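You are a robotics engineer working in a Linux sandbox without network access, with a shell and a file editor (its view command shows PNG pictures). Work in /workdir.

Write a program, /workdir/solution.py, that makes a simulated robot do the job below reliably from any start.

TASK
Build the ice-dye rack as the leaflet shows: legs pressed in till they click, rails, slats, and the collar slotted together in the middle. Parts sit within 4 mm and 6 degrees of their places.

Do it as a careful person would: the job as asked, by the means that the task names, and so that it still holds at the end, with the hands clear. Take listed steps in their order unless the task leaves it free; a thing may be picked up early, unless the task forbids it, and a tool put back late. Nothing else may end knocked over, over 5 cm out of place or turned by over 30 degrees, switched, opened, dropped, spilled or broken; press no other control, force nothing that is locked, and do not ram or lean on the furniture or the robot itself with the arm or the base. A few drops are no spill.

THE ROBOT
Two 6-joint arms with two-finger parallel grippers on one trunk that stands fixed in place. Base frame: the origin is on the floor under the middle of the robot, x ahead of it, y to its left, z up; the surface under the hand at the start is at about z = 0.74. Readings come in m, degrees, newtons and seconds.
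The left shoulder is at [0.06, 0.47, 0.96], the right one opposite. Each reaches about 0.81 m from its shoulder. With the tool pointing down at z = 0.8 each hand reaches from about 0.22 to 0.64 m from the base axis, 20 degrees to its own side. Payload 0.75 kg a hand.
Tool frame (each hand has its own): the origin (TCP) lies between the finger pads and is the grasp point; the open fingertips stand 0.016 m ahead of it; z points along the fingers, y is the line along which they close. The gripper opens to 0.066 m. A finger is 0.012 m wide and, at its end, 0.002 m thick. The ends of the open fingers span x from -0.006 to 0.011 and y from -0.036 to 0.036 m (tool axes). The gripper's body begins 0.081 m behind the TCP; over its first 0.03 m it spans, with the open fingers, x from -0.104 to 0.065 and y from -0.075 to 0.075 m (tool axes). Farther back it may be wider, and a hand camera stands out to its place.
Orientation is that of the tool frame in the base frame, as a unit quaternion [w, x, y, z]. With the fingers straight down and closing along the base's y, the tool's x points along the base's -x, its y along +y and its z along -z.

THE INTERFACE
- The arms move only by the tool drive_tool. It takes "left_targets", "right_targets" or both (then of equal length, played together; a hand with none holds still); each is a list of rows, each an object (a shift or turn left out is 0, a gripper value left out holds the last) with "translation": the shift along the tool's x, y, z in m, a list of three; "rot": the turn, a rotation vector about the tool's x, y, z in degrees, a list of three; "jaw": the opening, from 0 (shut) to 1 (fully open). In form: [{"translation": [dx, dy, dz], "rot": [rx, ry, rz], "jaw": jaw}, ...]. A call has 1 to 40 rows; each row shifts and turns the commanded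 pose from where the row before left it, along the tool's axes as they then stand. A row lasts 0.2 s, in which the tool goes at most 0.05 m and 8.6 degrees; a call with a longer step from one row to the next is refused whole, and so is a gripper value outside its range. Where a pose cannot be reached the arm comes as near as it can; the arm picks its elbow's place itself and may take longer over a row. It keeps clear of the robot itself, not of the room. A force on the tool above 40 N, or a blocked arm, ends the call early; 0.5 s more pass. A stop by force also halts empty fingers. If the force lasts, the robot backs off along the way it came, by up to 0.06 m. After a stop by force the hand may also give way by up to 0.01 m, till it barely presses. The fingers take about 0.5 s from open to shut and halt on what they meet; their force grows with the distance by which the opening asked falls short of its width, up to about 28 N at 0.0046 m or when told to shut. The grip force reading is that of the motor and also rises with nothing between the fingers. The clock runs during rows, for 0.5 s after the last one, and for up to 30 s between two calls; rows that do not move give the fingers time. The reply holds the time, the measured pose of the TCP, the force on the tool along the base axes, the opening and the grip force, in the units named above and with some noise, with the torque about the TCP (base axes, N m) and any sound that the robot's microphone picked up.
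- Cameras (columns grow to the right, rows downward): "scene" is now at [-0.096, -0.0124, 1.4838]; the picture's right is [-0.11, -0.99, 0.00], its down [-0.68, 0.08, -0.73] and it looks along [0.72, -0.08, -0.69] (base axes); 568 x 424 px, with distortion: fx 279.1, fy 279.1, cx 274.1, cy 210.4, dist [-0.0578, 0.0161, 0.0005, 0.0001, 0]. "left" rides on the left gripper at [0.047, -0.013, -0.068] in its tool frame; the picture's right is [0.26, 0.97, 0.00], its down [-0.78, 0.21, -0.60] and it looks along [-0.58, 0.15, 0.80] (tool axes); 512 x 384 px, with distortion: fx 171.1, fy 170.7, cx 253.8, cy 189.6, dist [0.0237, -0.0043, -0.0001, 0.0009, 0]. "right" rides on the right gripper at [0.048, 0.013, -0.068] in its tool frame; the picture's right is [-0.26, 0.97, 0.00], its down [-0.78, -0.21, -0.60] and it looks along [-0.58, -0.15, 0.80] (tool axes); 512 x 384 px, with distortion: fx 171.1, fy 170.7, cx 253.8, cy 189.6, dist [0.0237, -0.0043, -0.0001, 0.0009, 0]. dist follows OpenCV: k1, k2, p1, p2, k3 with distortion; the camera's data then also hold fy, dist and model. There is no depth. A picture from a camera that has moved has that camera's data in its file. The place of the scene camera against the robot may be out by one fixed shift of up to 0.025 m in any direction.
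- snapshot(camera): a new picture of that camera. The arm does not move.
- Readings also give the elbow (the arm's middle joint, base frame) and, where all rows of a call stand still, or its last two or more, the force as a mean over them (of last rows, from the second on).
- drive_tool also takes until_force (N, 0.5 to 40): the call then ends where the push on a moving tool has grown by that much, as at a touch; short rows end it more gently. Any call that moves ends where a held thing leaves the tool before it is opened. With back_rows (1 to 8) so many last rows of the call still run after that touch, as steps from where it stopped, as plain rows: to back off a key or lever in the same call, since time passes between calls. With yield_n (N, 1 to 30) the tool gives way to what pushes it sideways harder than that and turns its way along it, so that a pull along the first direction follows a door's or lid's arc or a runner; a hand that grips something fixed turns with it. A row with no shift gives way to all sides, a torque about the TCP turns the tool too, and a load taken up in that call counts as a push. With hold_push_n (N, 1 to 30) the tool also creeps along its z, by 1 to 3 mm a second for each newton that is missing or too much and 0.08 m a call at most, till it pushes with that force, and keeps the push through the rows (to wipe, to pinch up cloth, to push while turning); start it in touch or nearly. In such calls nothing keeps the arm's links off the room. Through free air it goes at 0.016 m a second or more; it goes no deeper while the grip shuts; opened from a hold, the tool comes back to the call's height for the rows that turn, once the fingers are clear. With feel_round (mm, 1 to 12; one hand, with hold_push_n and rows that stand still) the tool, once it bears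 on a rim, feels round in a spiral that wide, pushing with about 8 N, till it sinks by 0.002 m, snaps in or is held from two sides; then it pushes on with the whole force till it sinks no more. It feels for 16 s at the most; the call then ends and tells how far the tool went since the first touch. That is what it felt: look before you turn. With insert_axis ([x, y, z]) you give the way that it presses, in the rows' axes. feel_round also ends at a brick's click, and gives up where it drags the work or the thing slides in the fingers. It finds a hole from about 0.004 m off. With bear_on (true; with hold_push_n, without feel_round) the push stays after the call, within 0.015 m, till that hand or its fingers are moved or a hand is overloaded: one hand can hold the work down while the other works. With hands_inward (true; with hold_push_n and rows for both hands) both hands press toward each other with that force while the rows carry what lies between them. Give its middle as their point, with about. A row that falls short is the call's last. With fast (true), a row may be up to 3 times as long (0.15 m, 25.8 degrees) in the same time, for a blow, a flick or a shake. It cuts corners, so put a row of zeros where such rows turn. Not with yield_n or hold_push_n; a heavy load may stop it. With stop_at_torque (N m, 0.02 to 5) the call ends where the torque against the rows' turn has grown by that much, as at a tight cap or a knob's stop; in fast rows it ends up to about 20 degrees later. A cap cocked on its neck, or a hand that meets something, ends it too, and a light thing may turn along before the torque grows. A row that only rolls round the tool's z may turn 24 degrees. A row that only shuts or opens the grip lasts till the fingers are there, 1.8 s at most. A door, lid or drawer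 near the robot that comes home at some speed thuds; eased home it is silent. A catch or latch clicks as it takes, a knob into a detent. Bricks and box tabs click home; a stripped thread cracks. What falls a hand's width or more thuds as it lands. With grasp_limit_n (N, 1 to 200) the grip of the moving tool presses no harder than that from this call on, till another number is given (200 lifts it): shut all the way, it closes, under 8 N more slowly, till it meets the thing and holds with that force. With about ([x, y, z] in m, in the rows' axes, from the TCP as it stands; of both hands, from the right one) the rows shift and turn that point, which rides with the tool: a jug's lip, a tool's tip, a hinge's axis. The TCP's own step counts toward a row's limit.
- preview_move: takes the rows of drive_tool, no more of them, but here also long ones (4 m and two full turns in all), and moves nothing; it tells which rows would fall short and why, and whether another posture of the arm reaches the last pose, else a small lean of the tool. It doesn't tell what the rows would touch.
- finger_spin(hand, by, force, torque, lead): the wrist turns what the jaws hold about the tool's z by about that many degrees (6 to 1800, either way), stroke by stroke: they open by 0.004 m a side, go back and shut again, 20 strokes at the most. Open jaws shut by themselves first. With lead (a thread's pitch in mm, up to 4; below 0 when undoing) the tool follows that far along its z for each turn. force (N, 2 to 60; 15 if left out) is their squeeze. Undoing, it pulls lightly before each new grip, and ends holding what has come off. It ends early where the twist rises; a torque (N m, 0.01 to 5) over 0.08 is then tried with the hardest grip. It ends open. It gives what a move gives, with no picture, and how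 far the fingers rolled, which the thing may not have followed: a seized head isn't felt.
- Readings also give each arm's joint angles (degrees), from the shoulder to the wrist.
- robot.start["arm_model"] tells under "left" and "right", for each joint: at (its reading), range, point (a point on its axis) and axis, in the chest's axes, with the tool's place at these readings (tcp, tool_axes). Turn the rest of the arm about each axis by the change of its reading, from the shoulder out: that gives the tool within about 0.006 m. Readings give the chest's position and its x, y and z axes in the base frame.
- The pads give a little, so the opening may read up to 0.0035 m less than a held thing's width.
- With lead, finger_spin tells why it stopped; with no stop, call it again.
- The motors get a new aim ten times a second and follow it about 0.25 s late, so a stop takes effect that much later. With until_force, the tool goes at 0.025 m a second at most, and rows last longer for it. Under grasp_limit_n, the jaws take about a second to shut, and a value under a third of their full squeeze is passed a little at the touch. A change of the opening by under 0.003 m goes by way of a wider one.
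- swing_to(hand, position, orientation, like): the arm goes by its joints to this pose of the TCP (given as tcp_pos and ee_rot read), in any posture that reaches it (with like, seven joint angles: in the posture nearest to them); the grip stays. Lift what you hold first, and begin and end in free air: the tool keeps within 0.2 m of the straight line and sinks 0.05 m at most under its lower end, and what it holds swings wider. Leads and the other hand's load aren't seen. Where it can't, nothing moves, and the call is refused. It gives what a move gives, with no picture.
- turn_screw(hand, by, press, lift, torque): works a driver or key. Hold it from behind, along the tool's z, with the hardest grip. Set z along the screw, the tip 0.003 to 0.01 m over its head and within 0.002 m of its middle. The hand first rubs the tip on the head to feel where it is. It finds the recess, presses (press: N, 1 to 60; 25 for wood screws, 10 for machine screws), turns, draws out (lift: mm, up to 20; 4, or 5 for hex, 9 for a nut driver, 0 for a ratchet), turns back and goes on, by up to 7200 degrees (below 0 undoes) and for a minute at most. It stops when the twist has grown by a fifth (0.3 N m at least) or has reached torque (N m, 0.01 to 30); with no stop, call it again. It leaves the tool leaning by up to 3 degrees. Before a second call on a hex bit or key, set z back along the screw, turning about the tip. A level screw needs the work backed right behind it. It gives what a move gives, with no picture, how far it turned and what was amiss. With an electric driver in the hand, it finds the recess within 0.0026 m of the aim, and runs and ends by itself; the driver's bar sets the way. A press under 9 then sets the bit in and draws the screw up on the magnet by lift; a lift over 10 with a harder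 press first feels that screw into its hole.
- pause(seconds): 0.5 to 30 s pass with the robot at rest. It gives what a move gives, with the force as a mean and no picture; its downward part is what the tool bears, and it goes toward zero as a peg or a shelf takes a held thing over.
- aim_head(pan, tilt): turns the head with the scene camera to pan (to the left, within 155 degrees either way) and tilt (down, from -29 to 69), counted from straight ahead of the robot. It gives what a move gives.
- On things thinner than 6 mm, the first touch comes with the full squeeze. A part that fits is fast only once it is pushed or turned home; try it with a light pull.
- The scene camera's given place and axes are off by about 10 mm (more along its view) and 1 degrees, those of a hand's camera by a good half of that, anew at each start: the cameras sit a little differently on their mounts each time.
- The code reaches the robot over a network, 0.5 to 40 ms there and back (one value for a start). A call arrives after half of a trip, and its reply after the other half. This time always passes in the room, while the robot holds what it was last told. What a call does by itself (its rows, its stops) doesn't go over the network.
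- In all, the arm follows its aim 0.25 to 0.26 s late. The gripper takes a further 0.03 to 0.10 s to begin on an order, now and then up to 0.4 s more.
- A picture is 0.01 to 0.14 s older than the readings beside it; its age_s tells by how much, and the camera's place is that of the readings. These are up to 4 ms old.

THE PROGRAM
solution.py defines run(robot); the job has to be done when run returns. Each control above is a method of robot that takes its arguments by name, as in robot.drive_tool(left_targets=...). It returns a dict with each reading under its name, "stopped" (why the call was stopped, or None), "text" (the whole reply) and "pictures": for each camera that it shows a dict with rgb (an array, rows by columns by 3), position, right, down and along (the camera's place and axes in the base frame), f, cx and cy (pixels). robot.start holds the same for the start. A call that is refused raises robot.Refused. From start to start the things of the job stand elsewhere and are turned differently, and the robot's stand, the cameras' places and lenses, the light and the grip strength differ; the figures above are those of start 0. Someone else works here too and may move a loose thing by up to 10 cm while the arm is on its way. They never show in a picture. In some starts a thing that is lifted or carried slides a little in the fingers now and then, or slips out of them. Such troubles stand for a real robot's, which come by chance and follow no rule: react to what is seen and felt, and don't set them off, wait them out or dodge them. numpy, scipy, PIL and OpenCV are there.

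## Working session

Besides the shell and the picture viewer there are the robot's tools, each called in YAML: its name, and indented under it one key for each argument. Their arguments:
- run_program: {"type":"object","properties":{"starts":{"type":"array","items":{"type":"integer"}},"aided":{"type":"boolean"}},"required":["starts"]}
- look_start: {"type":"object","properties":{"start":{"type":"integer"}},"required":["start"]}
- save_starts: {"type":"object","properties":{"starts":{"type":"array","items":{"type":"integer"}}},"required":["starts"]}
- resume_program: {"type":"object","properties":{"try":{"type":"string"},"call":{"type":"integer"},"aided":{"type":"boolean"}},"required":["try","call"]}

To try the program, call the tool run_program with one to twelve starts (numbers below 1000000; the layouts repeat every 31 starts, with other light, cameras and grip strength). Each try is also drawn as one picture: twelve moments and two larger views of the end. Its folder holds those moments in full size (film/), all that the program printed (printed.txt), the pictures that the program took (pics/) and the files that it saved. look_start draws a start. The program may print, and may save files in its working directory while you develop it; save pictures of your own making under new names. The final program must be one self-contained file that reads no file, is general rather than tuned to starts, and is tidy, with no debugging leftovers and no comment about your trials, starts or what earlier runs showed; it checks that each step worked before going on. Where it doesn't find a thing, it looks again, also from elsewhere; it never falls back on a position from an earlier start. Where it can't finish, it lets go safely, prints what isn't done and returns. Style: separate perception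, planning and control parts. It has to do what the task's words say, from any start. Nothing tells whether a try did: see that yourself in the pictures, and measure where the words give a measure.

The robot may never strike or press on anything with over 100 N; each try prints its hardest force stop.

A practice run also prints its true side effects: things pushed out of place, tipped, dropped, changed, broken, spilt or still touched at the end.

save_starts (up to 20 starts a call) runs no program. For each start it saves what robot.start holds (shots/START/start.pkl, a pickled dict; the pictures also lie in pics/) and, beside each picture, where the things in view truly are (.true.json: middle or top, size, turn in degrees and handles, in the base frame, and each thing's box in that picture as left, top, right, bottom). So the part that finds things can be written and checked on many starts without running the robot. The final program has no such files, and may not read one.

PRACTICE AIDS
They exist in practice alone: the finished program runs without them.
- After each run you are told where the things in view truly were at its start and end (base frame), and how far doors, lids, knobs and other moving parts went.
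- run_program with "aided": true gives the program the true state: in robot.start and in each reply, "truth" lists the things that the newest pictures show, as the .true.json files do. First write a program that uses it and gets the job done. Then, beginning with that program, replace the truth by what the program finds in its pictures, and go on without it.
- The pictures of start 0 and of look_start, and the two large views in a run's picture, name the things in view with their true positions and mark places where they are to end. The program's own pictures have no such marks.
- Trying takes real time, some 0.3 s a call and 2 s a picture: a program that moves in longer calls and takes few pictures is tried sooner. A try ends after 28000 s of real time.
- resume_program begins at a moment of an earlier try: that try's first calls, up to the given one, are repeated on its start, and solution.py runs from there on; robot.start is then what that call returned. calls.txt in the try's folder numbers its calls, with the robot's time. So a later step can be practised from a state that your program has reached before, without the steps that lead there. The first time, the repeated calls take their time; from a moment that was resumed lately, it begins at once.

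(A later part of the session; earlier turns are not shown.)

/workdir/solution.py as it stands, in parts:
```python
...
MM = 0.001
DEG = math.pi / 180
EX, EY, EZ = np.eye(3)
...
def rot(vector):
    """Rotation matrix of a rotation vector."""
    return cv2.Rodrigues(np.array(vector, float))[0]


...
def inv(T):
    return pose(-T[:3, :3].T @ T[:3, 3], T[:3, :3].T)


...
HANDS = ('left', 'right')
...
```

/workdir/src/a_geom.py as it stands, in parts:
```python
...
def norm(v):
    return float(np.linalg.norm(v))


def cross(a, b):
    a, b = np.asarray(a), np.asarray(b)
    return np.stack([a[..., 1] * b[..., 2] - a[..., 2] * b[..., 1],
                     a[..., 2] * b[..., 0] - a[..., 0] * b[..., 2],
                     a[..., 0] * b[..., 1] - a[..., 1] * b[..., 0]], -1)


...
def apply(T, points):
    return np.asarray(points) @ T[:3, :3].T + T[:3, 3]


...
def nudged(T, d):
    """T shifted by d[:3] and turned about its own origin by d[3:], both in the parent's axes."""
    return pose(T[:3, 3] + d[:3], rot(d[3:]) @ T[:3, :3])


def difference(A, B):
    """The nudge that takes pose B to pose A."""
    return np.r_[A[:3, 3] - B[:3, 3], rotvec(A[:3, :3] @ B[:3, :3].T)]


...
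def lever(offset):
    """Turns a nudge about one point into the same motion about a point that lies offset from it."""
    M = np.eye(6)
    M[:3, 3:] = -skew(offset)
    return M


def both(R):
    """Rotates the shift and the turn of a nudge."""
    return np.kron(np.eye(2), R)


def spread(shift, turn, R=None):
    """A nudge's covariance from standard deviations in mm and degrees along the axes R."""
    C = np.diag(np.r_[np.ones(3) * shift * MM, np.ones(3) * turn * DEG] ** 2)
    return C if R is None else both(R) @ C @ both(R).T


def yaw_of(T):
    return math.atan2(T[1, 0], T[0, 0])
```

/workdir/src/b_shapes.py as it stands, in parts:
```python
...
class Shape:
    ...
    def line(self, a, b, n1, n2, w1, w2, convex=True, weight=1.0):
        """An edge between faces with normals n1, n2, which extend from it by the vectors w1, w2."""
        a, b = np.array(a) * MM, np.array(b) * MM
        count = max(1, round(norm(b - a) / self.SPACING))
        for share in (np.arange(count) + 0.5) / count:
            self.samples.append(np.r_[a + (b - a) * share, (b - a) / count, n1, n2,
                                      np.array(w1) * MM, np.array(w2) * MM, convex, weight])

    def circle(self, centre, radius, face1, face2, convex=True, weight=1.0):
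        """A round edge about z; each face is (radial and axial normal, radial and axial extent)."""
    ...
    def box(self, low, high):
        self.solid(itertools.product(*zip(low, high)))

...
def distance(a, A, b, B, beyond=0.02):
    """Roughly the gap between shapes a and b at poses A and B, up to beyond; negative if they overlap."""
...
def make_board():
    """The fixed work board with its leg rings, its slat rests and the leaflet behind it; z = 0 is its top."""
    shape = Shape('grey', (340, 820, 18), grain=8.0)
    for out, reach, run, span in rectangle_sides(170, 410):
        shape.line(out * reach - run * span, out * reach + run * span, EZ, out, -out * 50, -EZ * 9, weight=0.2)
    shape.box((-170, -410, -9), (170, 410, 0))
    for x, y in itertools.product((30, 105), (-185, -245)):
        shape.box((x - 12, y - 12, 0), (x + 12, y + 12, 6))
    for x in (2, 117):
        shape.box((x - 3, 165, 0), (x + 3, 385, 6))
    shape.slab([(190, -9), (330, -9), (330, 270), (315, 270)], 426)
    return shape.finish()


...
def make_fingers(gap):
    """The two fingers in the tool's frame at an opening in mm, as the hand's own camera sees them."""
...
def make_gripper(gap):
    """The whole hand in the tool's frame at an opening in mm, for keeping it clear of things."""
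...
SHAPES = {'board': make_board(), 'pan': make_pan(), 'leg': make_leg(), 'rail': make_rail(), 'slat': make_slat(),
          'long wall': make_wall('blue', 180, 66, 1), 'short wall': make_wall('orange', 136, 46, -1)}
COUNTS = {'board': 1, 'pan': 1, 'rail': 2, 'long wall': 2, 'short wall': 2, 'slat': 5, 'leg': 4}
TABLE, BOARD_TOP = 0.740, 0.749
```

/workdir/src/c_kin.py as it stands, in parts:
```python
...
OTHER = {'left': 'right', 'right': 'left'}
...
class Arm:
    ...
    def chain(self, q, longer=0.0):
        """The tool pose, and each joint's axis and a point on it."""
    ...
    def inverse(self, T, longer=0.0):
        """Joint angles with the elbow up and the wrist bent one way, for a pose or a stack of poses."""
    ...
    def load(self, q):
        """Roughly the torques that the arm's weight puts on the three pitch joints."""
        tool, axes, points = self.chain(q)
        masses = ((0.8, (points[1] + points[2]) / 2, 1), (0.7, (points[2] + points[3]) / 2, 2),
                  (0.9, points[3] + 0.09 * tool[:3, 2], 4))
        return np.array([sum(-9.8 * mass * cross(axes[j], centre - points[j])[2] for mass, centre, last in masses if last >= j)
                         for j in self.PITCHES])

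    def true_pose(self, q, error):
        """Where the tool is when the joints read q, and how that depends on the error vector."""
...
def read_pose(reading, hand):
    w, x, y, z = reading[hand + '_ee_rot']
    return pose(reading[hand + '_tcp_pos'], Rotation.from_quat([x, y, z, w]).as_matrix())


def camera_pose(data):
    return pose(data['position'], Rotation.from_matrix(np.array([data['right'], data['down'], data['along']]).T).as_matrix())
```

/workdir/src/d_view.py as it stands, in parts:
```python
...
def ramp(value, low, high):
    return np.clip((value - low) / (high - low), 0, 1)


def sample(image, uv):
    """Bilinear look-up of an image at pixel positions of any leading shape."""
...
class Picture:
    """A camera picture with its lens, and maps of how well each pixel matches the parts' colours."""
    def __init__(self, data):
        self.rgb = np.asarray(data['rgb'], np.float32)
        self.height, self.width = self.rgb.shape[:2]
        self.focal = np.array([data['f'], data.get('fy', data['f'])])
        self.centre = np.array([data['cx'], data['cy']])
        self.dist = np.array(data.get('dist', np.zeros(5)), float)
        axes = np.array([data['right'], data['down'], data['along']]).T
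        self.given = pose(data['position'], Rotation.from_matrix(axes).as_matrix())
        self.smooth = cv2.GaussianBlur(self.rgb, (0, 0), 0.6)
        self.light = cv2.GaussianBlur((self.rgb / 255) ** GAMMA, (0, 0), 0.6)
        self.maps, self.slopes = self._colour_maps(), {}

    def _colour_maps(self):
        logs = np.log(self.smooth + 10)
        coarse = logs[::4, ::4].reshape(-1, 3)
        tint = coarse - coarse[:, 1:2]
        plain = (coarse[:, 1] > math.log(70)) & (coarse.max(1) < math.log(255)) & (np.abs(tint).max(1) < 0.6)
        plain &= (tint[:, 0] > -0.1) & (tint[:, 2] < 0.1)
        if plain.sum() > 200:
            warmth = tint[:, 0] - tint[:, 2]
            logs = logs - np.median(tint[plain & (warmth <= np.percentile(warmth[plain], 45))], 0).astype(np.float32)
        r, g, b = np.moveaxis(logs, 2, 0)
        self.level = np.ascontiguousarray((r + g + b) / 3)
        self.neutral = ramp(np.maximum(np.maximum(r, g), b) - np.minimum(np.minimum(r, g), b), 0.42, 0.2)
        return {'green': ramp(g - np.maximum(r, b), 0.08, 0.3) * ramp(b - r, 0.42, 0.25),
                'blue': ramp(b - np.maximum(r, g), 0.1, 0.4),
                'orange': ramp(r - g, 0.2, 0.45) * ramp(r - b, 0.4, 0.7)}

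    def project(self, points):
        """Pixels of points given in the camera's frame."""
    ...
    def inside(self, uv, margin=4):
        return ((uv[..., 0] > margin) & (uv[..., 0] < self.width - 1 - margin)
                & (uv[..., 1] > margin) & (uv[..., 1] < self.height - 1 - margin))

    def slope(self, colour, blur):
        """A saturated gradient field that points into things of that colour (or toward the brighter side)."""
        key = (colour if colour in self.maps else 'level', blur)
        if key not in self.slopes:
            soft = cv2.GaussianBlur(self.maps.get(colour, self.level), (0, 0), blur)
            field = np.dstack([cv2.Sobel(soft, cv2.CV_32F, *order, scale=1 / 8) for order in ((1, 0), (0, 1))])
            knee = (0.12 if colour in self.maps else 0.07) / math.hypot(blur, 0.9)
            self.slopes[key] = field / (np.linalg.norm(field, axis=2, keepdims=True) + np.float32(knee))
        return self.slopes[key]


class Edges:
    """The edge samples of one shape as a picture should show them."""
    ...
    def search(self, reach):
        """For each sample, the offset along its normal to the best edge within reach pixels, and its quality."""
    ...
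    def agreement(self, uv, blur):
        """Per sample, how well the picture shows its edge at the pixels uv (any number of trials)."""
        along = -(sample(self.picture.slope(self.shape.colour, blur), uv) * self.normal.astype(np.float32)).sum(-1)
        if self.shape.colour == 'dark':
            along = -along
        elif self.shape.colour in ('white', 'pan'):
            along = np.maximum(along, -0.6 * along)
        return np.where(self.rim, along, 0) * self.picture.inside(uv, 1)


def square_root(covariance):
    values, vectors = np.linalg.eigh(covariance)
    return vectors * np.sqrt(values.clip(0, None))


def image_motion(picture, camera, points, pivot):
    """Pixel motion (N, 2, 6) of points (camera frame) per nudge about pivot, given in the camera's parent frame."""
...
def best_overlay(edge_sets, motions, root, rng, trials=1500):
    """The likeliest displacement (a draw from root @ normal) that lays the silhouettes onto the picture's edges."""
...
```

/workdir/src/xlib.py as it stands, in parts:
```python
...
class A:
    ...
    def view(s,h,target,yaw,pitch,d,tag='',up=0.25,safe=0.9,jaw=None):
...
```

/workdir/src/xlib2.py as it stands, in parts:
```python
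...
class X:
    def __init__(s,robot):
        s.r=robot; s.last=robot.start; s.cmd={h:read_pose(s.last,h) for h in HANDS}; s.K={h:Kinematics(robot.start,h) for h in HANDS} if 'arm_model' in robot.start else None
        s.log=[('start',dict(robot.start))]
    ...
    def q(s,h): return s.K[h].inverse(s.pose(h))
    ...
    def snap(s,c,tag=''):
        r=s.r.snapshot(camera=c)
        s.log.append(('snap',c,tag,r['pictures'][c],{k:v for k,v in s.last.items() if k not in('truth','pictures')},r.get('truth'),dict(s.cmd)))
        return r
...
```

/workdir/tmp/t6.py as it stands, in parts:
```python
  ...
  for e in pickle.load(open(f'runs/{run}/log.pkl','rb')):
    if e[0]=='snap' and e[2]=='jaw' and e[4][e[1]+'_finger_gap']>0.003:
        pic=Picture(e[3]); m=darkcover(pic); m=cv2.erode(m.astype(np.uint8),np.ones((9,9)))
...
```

```bash
cd /workdir && python3 - <<'EOF'
s=open('src/b_shapes.py').read()
s=s.replace('''        shape.line(out * reach - run * span, out * reach + run * span, EZ, out, -out * 50, -EZ * 9, weight=0.2)
''','''        a, b = out * reach - run * span, out * reach + run * span
        shape.line(a, b, EZ, out, -out * 50, -EZ * 9, weight=0.2)
        shape.line(a - EZ * 9, b - EZ * 9, -EZ, out, -out * 50, EZ * 9, weight=0.2)
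''')
open('src/b_shapes.py','w').write(s)
s=open('src/d_view.py').read()
s=s.replace('''        axes = np.array([data['right'], data['down'], data['along']]).T
        self.given = pose(data['position'], Rotation.from_matrix(axes).as_matrix())
''','''        self.given = camera_pose(data)
''')
s=s.replace('''        self.neutral = ramp(np.maximum(np.maximum(r, g), b) - np.minimum(np.minimum(r, g), b), 0.42, 0.2)
''','''        tinted = np.maximum(np.maximum(r, g), b) - np.minimum(np.minimum(r, g), b)
        self.neutral = ramp(tinted, 0.42, 0.2)
''')
s=s.replace('''                'orange': ramp(r - g, 0.2, 0.45) * ramp(r - b, 0.4, 0.7)}''','''                'orange': ramp(r - g, 0.2, 0.45) * ramp(r - b, 0.4, 0.7),
                'grey': ramp(tinted, 0.24, 0.1)}''')
s=s.replace("('white', 'pan')","('white', 'plain')")
s=s.replace('''    def slope(self, colour, blur):''','''    def paint(self, mask, points):
        """Fills the outline of a convex solid whose corners are given in the camera's frame."""
        ahead = points[:, 2] > 0.005
        if ahead.any():
            front, back = points[ahead][:, None], points[~ahead][None]
            cuts = front + (back - front) * (front[..., 2:] - 0.005) / (front[..., 2:] - back[..., 2:])
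            uv = self.project(np.vstack([points[ahead], cuts.reshape(-1, 3)]))
            cv2.fillConvexPoly(mask, cv2.convexHull(np.round(uv.clip(-8000, 8000) * 4).astype(np.int32)), 1, cv2.LINE_8, 2)

    def slope(self, colour, blur):''')
open('src/d_view.py','w').write(s)
EOF
cat > src/e_belief.py <<'EOF'


# ======================================================================================
# Perception, part 2: one Kalman filter over the cameras, the arms and the parts
# ======================================================================================
class Part:
    """A thing on the table. Its pose is kept relative to its parent: None (the room), a hand, or the pan."""

    def __init__(self, kind, rows):
        self.kind, self.shape, self.rows = kind, SHAPES[kind], rows
        self.parent = self.local = None
        self.lost = True
        self.sure = False
        self.seat = None


class Belief:
    """The estimated errors of the scene camera and both arms, the parts' poses, and their joint covariance."""

    def __init__(self, start):
        self.arms = {hand: Arm(start, hand) for hand in HANDS}
        self.rows = {'scene': slice(0, 6), 'left': slice(6, 36), 'right': slice(36, 66)}
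        self.errors = np.zeros(66)
        kinds = [kind for kind, count in COUNTS.items() for _ in range(count)]
        self.parts = [Part(kind, slice(66 + 6 * i, 72 + 6 * i)) for i, kind in enumerate(kinds)]
        self.board, self.pan = self.parts[:2]
        doubt = np.r_[np.full(3, 15 * MM), np.full(3, 1.0 * DEG), Arm.DOUBT, Arm.DOUBT, np.zeros(6 * len(kinds))]
        self.P = np.diag(doubt ** 2)
        self.q, self.gap, self.seen_at = {}, {}, {}
        self.read(start)

    def read(self, reading):
        for hand in HANDS:
            self.q[hand] = self.arms[hand].inverse(read_pose(reading, hand))
            self.gap[hand] = max(0.0, reading[hand + '_finger_gap'])
        self._cache = {}

    def error(self, hand):
        return self.errors[self.rows[hand]]

    def pose(self, thing):
        return self.locate(thing)[0]

    def locate(self, thing):
        """The pose of a hand or a part, and the Jacobian from the filter's state to its nudge."""
        if thing not in self._cache:
            T, J = np.eye(4), np.zeros((6, len(self.P)))
            if thing in HANDS:
                T, J[:, self.rows[thing]] = self.arms[thing].true_pose(self.q[thing], self.error(thing))
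            elif thing is not None:
                T, J = self._child(thing.parent, thing.local, thing.rows)
            self._cache[thing] = T, J
        return self._cache[thing]

    def _child(self, parent, local, rows):
        base, J = self.locate(parent)
        T = base @ local
        J = lever(T[:3, 3] - base[:3, 3]) @ J
        J[:, rows] += both(base[:3, :3])
        return T, J

    def camera(self, name, given):
        if name == 'scene':
            return self._child(None, nudged(given, self.errors[self.rows[name]]), self.rows[name])
        end = self.rows[name].stop
        return self._child(name, nudged(self.arms[name].mount, self.error(name)[Arm.MOUNT]), slice(end - 6, end))

    def relative(self, located, origin):
        """The pose of one located thing and the Jacobian of its nudge as seen from another."""
        (T, J), (base, J_base) = located, origin
        return T, J - lever(T[:3, 3] - base[:3, 3]) @ J_base

    def doubt(self, thing, origin):
        """The covariance of thing's pose relative to origin, in the room's axes."""
        J = self.relative(self.locate(thing), self.locate(origin))[1]
        return J @ self.P @ J.T

    def loosen(self, part, covariance):
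        """Adds doubt, given in the room's axes, to a part's pose."""
        turn = both(self.pose(part.parent)[:3, :3])
        self.P[part.rows, part.rows] += turn.T @ covariance @ turn

    def age(self, hand):
        """The arm's local error is only as well known as the posture is near that of the last picture."""
        keep = math.exp(-norm(self.q[hand] - self.seen_at.get(hand, self.q[hand])) / (30 * DEG))
        self.seen_at[hand] = self.q[hand]
        rows = np.arange(len(self.P))[self.rows[hand]][Arm.SLACK]
        self.errors[rows] *= keep
        self.P[rows] *= keep
        self.P[:, rows] *= keep
        self.P[rows, rows] += (1 - keep ** 2 + 0.04) * Arm.DOUBT[Arm.SLACK] ** 2
        self._cache = {}

    def put(self, part, T, covariance, parent=None):
        """Starts a part afresh at a pose in its parent's frame."""
        part.parent, part.local = parent, T
        self.P[part.rows] = self.P[:, part.rows] = 0
        self.P[part.rows, part.rows] = covariance
        self._cache = {}

    def attach(self, part, parent):
        """From now on the part rides with parent."""
        origin = self.locate(parent)
        T, J = self.relative(self.locate(part), origin)
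        F = np.eye(len(self.P))
        F[part.rows] = both(origin[0][:3, :3]).T @ J
        self.P = F @ self.P @ F.T
        part.parent, part.local = parent, inv(origin[0]) @ T
        self._cache = {}

    def shift(self, part, T):
        """Moves a part's estimate to T and leaves its covariance."""
        part.local = inv(self.pose(part.parent)) @ T
        self._cache = {}

    def fuse(self, predict, measured, information, pull=np.zeros(6)):
        """Iterated update by a measured pose. predict() gives the expected pose and its Jacobian."""
        total = np.zeros(len(self.P))
        for _ in range(3):
            expected, H = predict()
            cross_covariance = self.P @ H.T
            gain = cross_covariance @ np.linalg.inv(np.eye(6) + information @ H @ cross_covariance)
            step = gain @ (information @ (difference(measured, expected) + H @ total) + pull) - total
            total += step
            self._correct(step)
            if np.abs(step).max() < 0.003:
                break
        self.P -= gain @ information @ cross_covariance.T
        self.P = (self.P + self.P.T) / 2

    def _correct(self, step):
        self.errors += step[:len(self.errors)]
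        for part in self.parts:
            if part.local is not None:
                part.local = nudged(part.local, step[part.rows])
        self._cache = {}

    def pin(self, thing, origin, T, information):
        """Fuses the knowledge that thing lies at T in origin's frame; information is in origin's axes."""
        def predict():
            base = self.locate(origin)
            placed, J = self.relative(self.locate(thing), base)
            return inv(base[0]) @ placed, both(base[0][:3, :3]).T @ J

        self.fuse(predict, T, information)

    def save(self):
        return self.errors.copy(), self.P.copy(), [dict(vars(part)) for part in self.parts]

    def restore(self, saved):
        self.errors, self.P, self._cache = saved[0].copy(), saved[1].copy(), {}
        for part, fields in zip(self.parts, saved[2]):
            vars(part).update(fields)

    def of_kind(self, kind):
        return [part for part in self.parts if part.kind == kind]

    def placed(self, *without):
        """(shape, pose) of every part that has a pose."""
        return [(part.shape, self.pose(part)) for part in self.parts if part.local is not None and part not in without]
EOF
cat > src/f_sight.py <<'EOF'


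# ======================================================================================
# Perception, part 3: matching the models to a picture, and finding parts afresh
# ======================================================================================
QUARTER_X, QUARTER_Y = rot(EX * math.pi / 2), rot(EY * math.pi / 2)
RESTING = {
    'leg': [np.eye(3), QUARTER_Y, QUARTER_Y.T],
    'slat': [np.eye(3)],
    'rail': [np.eye(3), QUARTER_X, QUARTER_X.T, QUARTER_X @ QUARTER_X],
    'long wall': [np.eye(3), QUARTER_X, QUARTER_X.T, QUARTER_X @ QUARTER_X],
    'short wall': [np.eye(3), QUARTER_X, QUARTER_X.T, QUARTER_X @ QUARTER_X],
    'pan': [np.eye(3)],
    'board': [np.eye(3)]}
PASS_MARK = {'green': 0.55, 'blue': 0.55, 'orange': 0.55, 'white': 0.55, 'dark': 0.55, 'plain': 0.4, 'grey': 0.35}


class Match:
    """A shape fitted to a picture's edges, starting from the pose T with covariance S."""

    def __init__(self, view, shape, T, S, blockers=(), covered=True):
        self.view, self.shape, self.covered = view, shape, covered
        self.blockers = view.in_front(shape, T, blockers)
        self.pose, self.score, self.good = T, 0.0, False
        edges = self._edges(T)
        self.seen, self.size = edges.rim.sum() / max(edges.possible, 1), edges.weight.clip(0, 1)[edges.rim].sum()
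        if self.size < 12:
            return
        root, total = square_root(S), np.zeros(6)
        motion = image_motion(view.picture, view.camera, apply(view.inward @ T, edges.local), T[:3, 3])
        blur = math.sqrt(np.mean((np.einsum('ni,nij->nj', edges.normal, motion) @ root) ** 2) * 6)
        if blur > 1.6:
            total = best_overlay([edges], [motion], root, view.rng)
            edges = None
        for reach in (4, 3, 2, 2):
            self.pose = nudged(T, total)
            edges = edges or self._edges(self.pose)
            if edges.count < 10:
                return
            step, moved = self._refine(edges, reach if blur > 0.8 else 2, root, total)
            total, edges = total + step, None
            if moved < 0.35:
                break
        self.pose = nudged(T, total)
        self.surprise = norm(np.linalg.lstsq(root, total, rcond=1e-4)[0])
        self.good = self.score > PASS_MARK[shape.colour] and self.balance > 0.3

    def _edges(self, T):
        return Edges(self.view.picture, self.shape, self.view.inward @ T, self.blockers,
                     self.view.cover if self.covered else None)

    def _refine(self, edges, reach, root, total):
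        """Robust least squares for a nudge and a swelling of the outline; returns the nudge and its size in pixels."""
        offsets, quality = edges.search(reach)
        arms = edges.local @ self.pose[:3, :3].T
        pull = edges.gradient(apply(self.view.inward @ self.pose, edges.local)) @ self.view.camera[:3, :3].T
        J = np.c_[pull, cross(arms, pull), edges.rim]
        prior = np.zeros((7, 7))
        prior[:6, :6], prior[6, 6] = root @ root.T, 0.2 ** 2
        start, step = np.r_[total, 0], np.zeros(7)
        trust = edges.weight * quality / 0.5 ** 2 / max(1.0, edges.weight.sum() / 150)
        for width in (reach * 0.8, reach * 0.5, 0.8, 0.6):
            weight = trust / (1 + ((offsets - J @ step) / width) ** 2) ** 2
            information = J.T @ (J * weight[:, None])
            step = np.linalg.solve(np.eye(7) + prior @ information, prior @ (J.T @ (weight * offsets)) - start)
        rest = offsets - J @ step
        gradient = J.T @ (weight * rest) + information[:, 6] * step[6]
        share = information[:6, 6] / (information[6, 6] + 1 / prior[6, 6])
        self.information = information[:6, :6] - np.outer(share, information[6, :6])
        self.pull = gradient[:6] - share * gradient[6]
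        hits = (np.abs(rest) < 0.9) * ramp(quality, 0.1, 0.35)
        worth = edges.weight.clip(0, 1) * np.where(edges.rim, 1, 0.3 if self.shape.colour != 'plain' else 0.7)
        self.score = float(hits @ worth / (worth.sum() + 3))
        ways = edges.normal[edges.rim] * np.sqrt(worth[edges.rim])[:, None]
        met, every = ways.T @ (ways * hits[edges.rim, None]) + 2 * np.eye(2), ways.T @ ways + 2 * np.eye(2)
        self.balance = float(np.linalg.eigvals(np.linalg.solve(every, met)).real.min())
        return step[:6], float(np.abs(J[:, :6] @ step[:6]).max())


class View:
    """One picture, taken by the camera called name, at work on the belief."""

    def __init__(self, belief, name, data):
        self.belief, self.name, self.picture = belief, name, Picture(data)
        self.rng = np.random.default_rng(int(self.picture.rgb[::40, ::40].sum()))
        self.matches = {}
        self._aim()
        if name in HANDS:
            belief.age(name)
            self._fit_fingers()
        self._mask_robot()

    def _located(self):
        return self.belief.camera(self.name, self.picture.given)

    def _aim(self):
        self.camera = self._located()[0]
        self.inward = inv(self.camera)

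    def _expect(self, thing):
        T, J = self.belief.relative(self.belief.locate(thing), self._located())
        return T, J @ self.belief.P @ J.T

    def _fuse(self, thing, T, information, pull, floor):
        """Takes in a measured pose of thing; floor is the covariance that no picture gets below."""
        turn = both(self.camera[:3, :3]).T
        soften = np.linalg.inv(np.eye(6) + information @ floor)

        def predict():
            camera = self._located()
            placed, J = self.belief.relative(self.belief.locate(thing), camera)
            return inv(camera[0]) @ placed, both(camera[0][:3, :3]).T @ J

        self.belief.fuse(predict, self.inward @ T, turn @ soften @ information @ turn.T, turn @ soften @ pull)
        self._aim()

    def _accept(self, thing, match):
        reach = norm(match.pose[:3, 3] - self.camera[:3, 3])
        floor = spread(2.0, 0.3) if match.shape.colour == 'grey' else spread(0.12 + 0.8 * reach, 0.1)
        self._fuse(thing, match.pose, match.information, match.pull, floor)

    def _fit_fingers(self):
        """The open fingers' outline tells how the camera sits on the hand."""
        self._aim()
        T, S = self._expect(self.name)
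        if self.belief.gap[self.name] > 0.025 and np.trace(S[:3, :3]) > (0.25 * MM) ** 2:
            for _ in range(3):
                match = Match(self, make_fingers(round(self.belief.gap[self.name] / MM, 1)), T, S, covered=False)
                if match.good and match.score > 0.7:
                    return self._accept(self.name, match)

    def _mask_robot(self):
        """cover masks what the robot may hide; busy adds the other hand's fingers, which hide things only behind them."""
        belief, picture = self.belief, self.picture
        cover, busy = np.zeros((2, picture.height, picture.width), np.uint8)
        cube = np.array(list(itertools.product((-1, 1), repeat=3)))
        self.hands = []
        for hand in HANDS:
            tool, gap = belief.pose(hand), round(belief.gap[hand] / MM)
            if hand == self.name:
                for hull in make_fingers(gap).hulls:
                    picture.paint(cover, apply(self.inward @ tool, hull))
                continue
            self.hands.append((make_gripper(gap), tool))
            blur = min(0.02, 1.5 * math.sqrt(np.trace(self._expect(hand)[1][:3, :3]) / 3))
            for hull in make_gripper(gap).hulls:
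                picture.paint(busy, apply(self.inward, (apply(tool, hull)[:, None] + cube * blur).reshape(-1, 3)))
            joints = belief.arms[hand].chain(belief.q[hand] + belief.error(hand)[Arm.OFFSETS])[2]
            for a, b in ((joints[1] - EZ * 0.12, joints[1]), joints[1:3], joints[2:4]):
                picture.paint(cover, apply(self.inward, np.vstack([a + cube * (0.035 + blur), b + cube * (0.035 + blur)])))
        self.cover = cv2.dilate(cover, np.ones((7, 7), np.uint8)) > 0
        self.busy = self.cover | (busy > 0)

    def in_front(self, shape, T, others):
        """Those of the others, in the camera's frame, that may hide a part of the shape at T."""
        eye, near = self.camera[:3, 3], []
        reach = norm(T[:3, 3] - eye)
        for other, placed in others:
            along = np.clip((placed[:3, 3] - eye) @ (T[:3, 3] - eye) / reach ** 2, 0, 1)
            if norm(eye + along * (T[:3, 3] - eye) - placed[:3, 3]) < other.radius + shape.radius:
                near.append((other, self.inward @ placed))
        return near

    def _blockers(self, part):
        belief = self.belief
        return self.hands + [(p.shape, belief.pose(p)) for p in belief.parts
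                             if p is not part and p is not belief.board and not p.lost]

    def _near(self, part):
        point = apply(self.inward, self.belief.pose(part)[:3, 3])
        return self.name == 'scene' or (norm(point) < 0.32 + part.shape.radius and point[2] > -part.shape.radius)

    def align(self):
        """While a hand's camera is still far off, lays all known parts onto the picture together."""
        belief = self.belief
        parts = [p for p in belief.parts[1:] if not p.lost and p.parent not in HANDS and self._near(p)]
        for _ in range(2):
            T, S = self._expect(belief.pan)
            sets = [(Edges(self.picture, p.shape, self.inward @ belief.pose(p), cover=self.busy), belief.pose(p)) for p in parts]
            sets = [(edges, placed) for edges, placed in sets if edges.rim.sum() > 12]
            if not sets:
                return
            motions = [image_motion(self.picture, self.camera, apply(self.inward @ placed, edges.local), T[:3, 3])
                       for edges, placed in sets]
            S = S - 0.9 * belief.P[belief.pan.rows, belief.pan.rows] if self.name == 'scene' else S
            if np.median((np.concatenate(motions) @ square_root(S)).std(2)) * math.sqrt(6) < 4:
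                return
            found = nudged(T, best_overlay([edges for edges, _ in sets], motions, square_root(S), self.rng, 5000))
            self._fuse(belief.pan, found, np.linalg.inv(0.12 * S + spread(1, 0.3)), np.zeros(6), np.zeros((6, 6)))

    def track(self, parts):
        """Refits known parts. One that should show but doesn't is looked for close by, and else counts as lost."""
        belief = self.belief
        for part in parts:
            if part.local is None or not self._near(part):
                continue
            T, S = self._expect(part)
            match = Match(self, part.shape, T, S, self._blockers(part))
            if match.size < 12:
                continue
            fixed = part is belief.board
            if not fixed and (not match.good or match.surprise > 5.5):
                moved = self._wander(part)
                wider = Match(self, part.shape, T, S + moved, self._blockers(part))
                if wider.good and wider.score > match.score + 0.1 * match.good:
                    belief.loosen(part, moved)
                    match = wider
            self.matches[part] = match
            close = self.name != 'scene' and norm(T[:3, 3] - self.camera[:3, 3]) < 0.2 + part.shape.radius
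            if match.good:
                self._accept(part, match)
                part.lost = False
                part.sure |= close and match.seen > 0.5 and match.score > 0.7
            elif match.seen > 0.45 and not fixed and (close or match.score < 0.3):
                part.lost, part.sure = True, False

    def _wander(self, part):
        """How far a part may have been jogged."""
        if part is self.belief.pan:
            return spread(np.array([8, 8, 0.1]), np.array([0.02, 0.02, 3]))
        R = self.belief.pose(part)[:3, :3]
        return spread(6, np.array([5, 5, 0.1]), R) if part.kind == 'leg' else spread(np.array([8, 5, 4]), 4, R)

    def detect(self, kind):
        """Looks for the lost parts of a kind anywhere in the picture."""
        belief, tried = self.belief, []
        while any(part.lost for part in belief.of_kind(kind)):
            best = None
            for centre, yaw in self._seeds(kind, tried):
                tried.append(centre)
                matches = [self._try(kind, T) for T in self._postures(kind, centre, yaw)]
                best = max((m for m in matches if m.good and m.seen > 0.55 and self._fits_in(m)),
                           key=lambda m: m.rank, default=None)
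                if best:
                    break
            if best is None:
                return
            lost = [part for part in belief.of_kind(kind) if part.lost]
            part = min(lost, key=lambda p: 0.15 if p.local is None else norm(belief.pose(p)[:3, 3] - best.pose[:3, 3]))
            belief.put(part, best.start, best.doubt)
            self._accept(part, best)
            part.lost, part.sure, part.seat, self.matches[part] = False, False, None, best

    def _try(self, kind, T):
        heading = rot(EZ * yaw_of(T))
        if kind in ('board', 'pan'):
            doubt = spread(np.array([10, 10, 0.3]), np.array([0.03, 0.03, 2.5]))
        elif kind == 'leg' and T[2, 2] > 0.9:
            doubt = spread(np.array([7, 7, 5]), np.array([0.7, 0.7, 0.1]))
        elif kind == 'leg':
            doubt = spread(np.array([4, 7, 8]), np.array([12, 5, 0.1]), T[:3, :3])
        else:
            doubt = spread(np.array([10, 7, 5]), np.array([4, 2.5, 4]), heading)
        J = lever(T[:3, 3] - self.camera[:3, 3]) @ self._located()[1]
        match = Match(self, SHAPES[kind], T, doubt + J @ self.belief.P @ J.T, self._blockers(None))
        match.start, match.doubt = T, doubt
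        match.rank = match.score * min(match.size, 60) ** 0.2 + 0.04 * (T[2, 2] > 0.9)
        return match

    def _fits_in(self, match):
        """Whether a new find leaves room for what is known already."""
        return match.score > PASS_MARK[match.shape.colour] + 0.08 and all(
            distance(match.shape, match.pose, p.shape, self.belief.pose(p)) > -3.5 * MM
            for p in self.belief.parts if not p.lost and p.shape is match.shape)

    def _postures(self, kind, centre, yaw):
        """The ways in which a part may rest where the line of sight through centre meets its support."""
        eye, belief = self.camera[:3, 3], self.belief
        supports = [BOARD_TOP if kind in ('board', 'pan') else BOARD_TOP - 2 * MM]
        for part in belief.parts:
            if part.seat is not None and not part.lost and part.kind in ('rail', 'slat', 'long wall'):
                top = belief.pose(part)[2, 3] + part.shape.half[2]
                spot = eye + (centre - eye) * (top + 0.01 - eye[2]) / (centre[2] - eye[2])
                if norm(spot[:2] - belief.pose(belief.pan)[:2, 3]) < 0.15 and min(abs(top - z) for z in supports) > 0.01:
                    supports.append(top)
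        for support, R in itertools.product(supports, RESTING[kind]):
            height = support + np.abs(R[2]) @ SHAPES[kind].half * (kind != 'board')
            yield pose(eye + (centre - eye) * (height - eye[2]) / (centre[2] - eye[2]), rot(EZ * yaw) @ R)

    def _evidence(self, kind):
        """For each pixel, how much it looks like a part of that kind that isn't accounted for yet."""
        picture, belief, colour = self.picture, self.belief, SHAPES[kind].colour
        taken = self.busy.astype(np.uint8)
        if colour in picture.maps:
            evidence = picture.maps[colour]
        elif colour == 'plain':
            evidence = picture.level
        else:
            size = 2 * round(picture.focal[0] * 0.016 / max(0.06, self.camera[2, 3] - BOARD_TOP)) + 3
            hat = cv2.morphologyEx(picture.level, cv2.MORPH_BLACKHAT if colour == 'dark' else cv2.MORPH_TOPHAT,
                                   np.ones((size, size), np.uint8))
            evidence = ramp(hat, 0.35, 0.8) if colour == 'dark' else ramp(hat, 0.04, 0.25)
            evidence = evidence * (picture.neutral if colour == 'white' else 1 - picture.maps['blue'])
        if kind not in ('board', 'pan'):
            for part in belief.parts:
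                if not part.lost:
                    hulls = part.shape.hulls
                    for hull in hulls[-1:] if part is belief.board else hulls[:-1] if part is belief.pan else hulls:
                        picture.paint(taken, apply(self.inward @ belief.pose(part), hull))
        return evidence.astype(np.float32), cv2.dilate(taken, np.ones((3, 3), np.uint8)) == 0

    def _seeds(self, kind, tried):
        """Places and headings at which a view from above shows a bar of the part's size, best first."""
        evidence, free = self._evidence(kind)
        large = kind in ('board', 'pan')
        cell, level = (0.005 if large else 0.003), (BOARD_TOP if kind == 'board' else BOARD_TOP + 0.013)
        xs, ys = np.arange(0.15, 0.85, cell), np.arange(-0.75, 0.75, cell)
        grid = np.stack(np.broadcast_arrays(xs[None], ys[:, None], level), -1)
        points = apply(self.inward, grid)
        uv = self.picture.project(points)
        valid = self.picture.inside(uv) & (points[..., 2] > 0.03) & (sample(free.astype(np.float32), uv) > 0.5)
        if self.name != 'scene':
            valid &= np.linalg.norm(points, axis=2) < (0.6 if large else 0.42)
        top, valid = sample(evidence, uv) * valid, valid.astype(np.float32)
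        best, heading = np.zeros(top.shape, np.float32), np.zeros(top.shape)
        for yaw in np.arange(-12, 13, 3) * DEG if kind == 'board' else np.arange(0, 180, 15 if kind == 'leg' else 5) * DEG:
            inner, outer = bar_kernels(kind, round(yaw, 4), cell)
            means = [cv2.filter2D(top, -1, k, borderType=cv2.BORDER_CONSTANT) for k in (inner, outer)]
            if large:
                shown = [cv2.filter2D(valid, -1, k, borderType=cv2.BORDER_CONSTANT) for k in (inner, outer)]
                response = (means[0] / (shown[0] + 1e-3) - means[1] / (shown[1] + 1e-3)) * shown[0] * (np.minimum(*shown) > 0.4)
            else:
                response = means[0] - 0.7 * means[1]
            heading[response > best] = yaw
            best = np.maximum(best, response)
        if kind != 'board' and not self.belief.board.lost:
            on_board = apply(inv(self.belief.pose(self.belief.board)), grid)
            best *= (np.abs(on_board[..., :2]) < ((0.17, 0.4) if large else (0.32, 0.62))).all(2)
        for centre in tried:
            best[np.linalg.norm(grid - centre, axis=2) < 0.012] = 0
        for _ in range(7):
            index = np.unravel_index(best.argmax(), best.shape)
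            if best[index] < (0.03 if large else 0.16):
                return
            yield grid[index], heading[index]
            offset = (grid - grid[index]) @ rot(EZ * heading[index])
            best[(np.abs(offset[..., 0]) < 0.6 * SHAPES[kind].half.max()) & (np.abs(offset[..., 1]) < 0.016)] = 0


@functools.lru_cache(maxsize=None)
def bar_kernels(kind, yaw, cell):
    """Averaging kernels for the inside of a part seen from above and for a band around it."""
    length, width, band = {'board': (170, 410, 20), 'pan': (135, 100, 15), 'leg': (26, 8, 10), 'slat': (90, 6, 10)}.get(
        kind, (SHAPES[kind].half[0] / MM, 12, 0))
    steps = np.arange(-1.0, 1.001, 1 / math.ceil(math.hypot(length + 20, width + 20) * MM / cell))
    x, y = np.meshgrid(*[steps * (len(steps) // 2) * cell / MM] * 2)
    along, across = np.abs(x * math.cos(yaw) + y * math.sin(yaw)), np.abs(y * math.cos(yaw) - x * math.sin(yaw))
    outside = np.maximum(along - length, across - width)
    inner = ramp(outside, 1.5, -1.5) * (outside > -max(20, 2 * band))
    outer = (outside > 3) & (along < length + max(band, 12) + 3) & (across < width + band + 3 * (band > 0))
    return [(k / k.sum()).astype(np.float32) for k in (inner, outer)]
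EOF
cat > tmp/off.py <<'EOF'
import os; os.environ['OMP_NUM_THREADS']=os.environ['OPENBLAS_NUM_THREADS']='1'
import resource; resource.setrlimit(resource.RLIMIT_DATA,(1400<<20,1400<<20))
import sys,pickle,json,time,glob
for f in sorted(glob.glob('/workdir/src/[a-w]_*.py')): exec(compile(open(f).read(),f,'exec'))
np.set_printoptions(precision=2,suppress=True,linewidth=200)
KIND={'drip pan':'pan','notched rail':'rail','rack slat':'slat','rack leg':'leg','long collar wall':'long wall','short collar wall':'short wall'}
def draw(pic,items,flip=True,scale=2,box=None,gamma=1.0):
    im=cv2.resize((255*(pic.rgb/255)**gamma).astype(np.uint8)[:,:,::-1],None,fx=scale,fy=scale,interpolation=cv2.INTER_CUBIC).copy()
    for uv,col in items:
        for u in uv: cv2.circle(im,(int(round((u[0]+0.5)*scale*16-8)),int(round((u[1]+0.5)*scale*16-8))),10,col,-1,cv2.LINE_AA,4)
    if box: im=im[box[1]*scale:box[3]*scale,box[0]*scale:box[2]*scale]
    return im[::-1,::-1].copy() if flip else im
def grid(ims,cols,out='/workdir/tmp/a.png'):
    ims=list(ims); h=max(i.shape[0] for i in ims); w=max(i.shape[1] for i in ims)
    ims=[np.pad(i,((0,h-i.shape[0]),(0,w-i.shape[1]),(0,0))) for i in ims]
    while len(ims)%cols: ims.append(ims[0]*0)
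    cv2.imwrite(out,np.vstack([np.hstack(ims[i:i+cols]) for i in range(0,len(ims),cols)]))
def overlay(v,scale=2,box=None,gamma=1.0):
    it=[]
    for p in v.belief.parts:
        if p.local is None: continue
        e=Edges(v.picture,p.shape,v.inward@v.belief.pose(p),v.in_front(p.shape,v.belief.pose(p),v._blockers(p)),v.cover,spacing=3)
        m=v.matches.get(p); it.append((e.uv,(0,0,255) if p.lost else (0,255,0) if m and m.good else (0,255,255) if m else (255,255,0)))
    return draw(v.picture,it,flip=v.name!='scene',scale=scale,box=box,gamma=gamma)
def compare(b,truth):
    """errors of the belief against truth (mm), and the truth things that are missed"""
    out=[];missed=[];used=set()
    for t in truth:
        if t['name'] not in KIND: continue
        c=[(norm(b.pose(p)[:2,3]-t['centre'][:2]),i,p) for i,p in enumerate(b.parts) if p.kind==KIND[t['name']] and not p.lost and i not in used]
        if not c or min(c)[0]>0.045: missed.append((KIND[t['name']],t['centre'][:2],t['tilt'])); continue
        _,i,p=min(c); used.add(i); T=b.pose(p); tilt=math.degrees(math.acos(np.clip(T[2,2],-1,1)))
        out.append((p,(T[:3,3]-t['centre'])*1000,0 if p.kind=='slat' else tilt-t['tilt']))
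    false=[(p.kind,b.pose(p)[:3,3].round(3).tolist()) for i,p in enumerate(b.parts) if i and not p.lost and i not in used]
    return out,missed,false
EOF
cat > tmp/t11.py <<'EOF'
exec(open('/workdir/tmp/off.py').read())
ims=[]
for s in map(int,sys.argv[1:]):
    st=pickle.load(open(f'shots/{s}/start.pkl','rb')); t=time.time()
    tr=json.load(open(glob.glob(f'shots/{s}/pics/*scene.true.json')[0])); tr=tr if isinstance(tr,list) else tr['things']
    b=Belief(st); v=View(b,'scene',st['pictures']['scene'])
    for k in COUNTS: v.detect(k)
    out,missed,false=compare(b,tr)
    print(s,'%.1fs'%(time.time()-t),'board',None if b.board.lost else b.pose(b.board)[:2,3].round(3).tolist(),' '.join('%s%.2f'%(p.kind[:2],m.score) for p,m in v.matches.items()),'\n   missed',missed,'false',false,'posture',[(p.kind,round(a)) for p,e,a in out if abs(a)>20])
    ims.append(overlay(v,2,(90,70,474,330)))
grid(ims[:6],2)
EOF
timeout 500 python3 tmp/t11.py 0 1 2 3 4 5
```

```text
0 5.7s board [0.52, 0.04] bo0.84 ra0.95 ra0.95 lo0.96 sl0.75 sl0.94 sl0.96 sl0.93 sl0.74 le0.90 le0.91 
   missed [('pan', [0.485, -0.026], 0), ('slat', [0.569, 0.39], 0), ('slat', [0.607, 0.301], 4), ('slat', [0.557, 0.25], 0), ('slat', [0.557, 0.205], 0), ('short wall', [0.569, -0.274], 0), ('long wall', [0.54, -0.423], 4), ('short wall', [0.708, -0.293], 103), ('leg', [0.619, 0.166], 0), ('leg', [0.561, 0.151], 0)] false [('slat', [0.411, 0.294, 0.758]), ('slat', [0.32, 0.034, 0.749]), ('slat', [0.322, 0.027, 0.746]), ('slat', [0.35, 0.339, 0.751])] posture [('rail', 95), ('rail', 94), ('leg', 95), ('leg', 111)]
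1 6.9s board [0.496, -0.134] bo0.81 ra0.95 ra0.87 lo0.92 sh0.92 sl0.94 sl0.95 sl0.95 sl0.92 sl0.95 le0.88 le0.66 le0.68 le0.82 
   missed [('pan', [0.527, -0.135], 0), ('slat', [0.557, 0.055], 0), ('long wall', [0.468, -0.397], 0), ('short wall', [0.652, -0.437], 0), ('leg', [0.656, -0.174], 0), ('leg', [0.617, -0.532], 0)] false [('slat', [0.323, -0.285, 0.754]), ('leg', [0.236, -0.489, 0.757]), ('leg', [0.225, -0.516, 0.784])] posture [('rail', 98), ('rail', 94), ('leg', 93)]
2 6.4s board [0.472, 0.087] bo0.60 pa0.53 ra0.91 ra0.90 lo0.90 lo0.91 sl0.71 sl0.96 sl0.65 sl0.76 sl0.80 le0.91 le0.67 le0.65 
   missed [('pan', [0.469, 0.048], 0), ('slat', [0.585, 0.413], 3), ('slat', [0.571, 0.321], 0), ('slat', [0.557, 0.255], 0), ('short wall', [0.533, -0.391], 4), ('short wall', [0.568, -0.3], 0), ('leg', [0.664, -0.068], 0), ('leg', [0.709, -0.244], 90), ('leg', [0.567, -0.198], 0)] false [('pan', [0.405, 0.077, 0.761]), ('slat', [0.372, 0.339, 0.756]), ('slat', [0.459, 0.403, 0.752]), ('slat', [0.274, -0.232, 0.753]), ('leg', [0.219, 0.405, 0.755]), ('leg', [0.292, -0.074, 0.755])] posture [('rail', 96), ('rail', 95), ('leg', 101)]
3 6.0s board [0.444, -0.022] bo0.77 ra0.89 ra0.81 lo0.97 lo0.91 sh0.83 sl0.80 sl0.79 sl0.91 sl0.90 sl0.70 le0.67 le0.65 le0.65 le0.63 
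   missed [('pan', [0.477, -0.035], 0), ('slat', [0.507, 0.335], 0), ('slat', [0.507, 0.29], 0), ('slat', [0.507, 0.245], 0), ('slat', [0.507, 0.2], 0), ('slat', [0.507, 0.155], 0), ('short wall', [0.586, -0.349], 0), ('leg', [0.546, -0.429], 0), ('leg', [0.292, 0.005], 0), ('leg', [0.341, -0.221], 0), ('leg', [0.716, -0.285], 0)] false [('slat', [0.36, 0.027, 0.753]), ('slat', [0.283, 0.294, 0.753]), ('slat', [0.242, -0.136, 0.754]), ('slat', [0.243, 0.05, 0.754]), ('slat', [0.24, -0.325, 0.752]), ('leg', [0.209, -0.235, 0.756]), ('leg', [0.209, -0.175, 0.757]), ('leg', [0.21, -0.111, 0.756]), ('leg', [0.212, 0.121, 0.756])] posture [('rail', 95)]
4 5.7s board [0.494, 0.031] bo0.66 ra0.96 ra0.92 lo0.87 lo0.84 sh0.79 sh0.86 sl0.78 sl0.85 sl0.85 sl0.90 sl0.68 le0.81 le0.88 
   missed [('pan', [0.551, -0.012], 0), ('slat', [0.557, 0.385], 0), ('slat', [0.557, 0.34], 0), ('slat', [0.557, 0.295], 0), ('slat', [0.557, 0.25], 0), ('slat', [0.557, 0.205], 0), ('leg', [0.38, -0.362], 0), ('leg', [0.562, -0.404], 0)] false [('slat', [0.77, -0.215, 0.753]), ('slat', [0.335, 0.268, 0.757]), ('slat', [0.393, 0.278, 0.755]), ('slat', [0.453, 0.309, 0.753]), ('slat', [0.454, 0.306, 0.747])] posture [('rail', 93), ('rail', 94), ('leg', 100), ('leg', 93)]
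5 6.7s board [0.463, -0.04] bo0.81 ra0.89 ra0.94 lo0.96 lo0.93 sh0.92 sh0.92 sl0.96 sl0.75 sl0.66 sl0.64 sl0.90 le0.68 le0.67 le0.72 le0.85 
   missed [('pan', [0.464, -0.046], 0), ('slat', [0.507, 0.29], 0), ('slat', [0.507, 0.245], 0), ('slat', [0.507, 0.2], 0), ('slat', [0.507, 0.155], 0), ('leg', [0.616, -0.137], 0), ('leg', [0.281, -0.055], 0), ('leg', [0.658, -0.344], 90)] false [('slat', [0.362, 0.255, 0.753]), ('slat', [0.291, -0.357, 0.754]), ('slat', [0.415, 0.23, 0.754]), ('slat', [0.266, -0.105, 0.745]), ('leg', [0.39, 0.56, 0.755]), ('leg', [0.231, 0.145, 0.755]), ('leg', [0.231, 0.21, 0.755])] posture [('rail', 98), ('rail', 94), ('leg', 93)]
```

```bash
cd /workdir && df -h . | tail -1 && sed -i 's/Kinematics(robot.start,h)/Arm(robot.start,h)/' src/xlib2.py && cat > tmp/e3.py <<'EOF'
def run(robot):
    x=X(robot)
    def both_go(P,wait=2):
        n=max(int(max(np.ceil(norm(difference(P[h],x.cmd[h])[:3])/0.04),np.ceil(norm(difference(P[h],x.cmd[h])[3:])/DEG/8),1)) for h in HANDS)
        x.last=robot.drive_tool(**{h+'_targets':x.rows(h,P[h],jaw=1,n=n)+[{}]*wait for h in HANDS})
        if x.last['stopped']: print(x.last['stopped'])
    def view(h,px,py,pz,yaw,pitch):
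        s=1 if h=='left' else -1
        return pose((px,s*py,pz),tool(-s*yaw,pitch))
    robot.aim_head(pan=0,tilt=50)
    both_go({h:view(h,0.34,0.40,0.98,0,0) for h in HANDS}); x.snap('scene')
    for v in((0.37,0.30,0.96,0,0),(0.50,0.30,0.94,0,20)):
        both_go({h:view(h,*v) for h in HANDS})
        for h in HANDS: x.snap(h)
    for h in('right','left'):
        both_go({h:view(h,0.44,0.08,0.94,20,15),OTHER[h]:view(OTHER[h],0.36,0.36,0.97,0,0)}); x.snap(h)
    x.save()
EOF
cat src/a_geom.py src/c_kin.py src/xlib2.py tmp/e3.py > solution.py
```

```text
/dev/vda        252G  1.7G   80G   3% /
```

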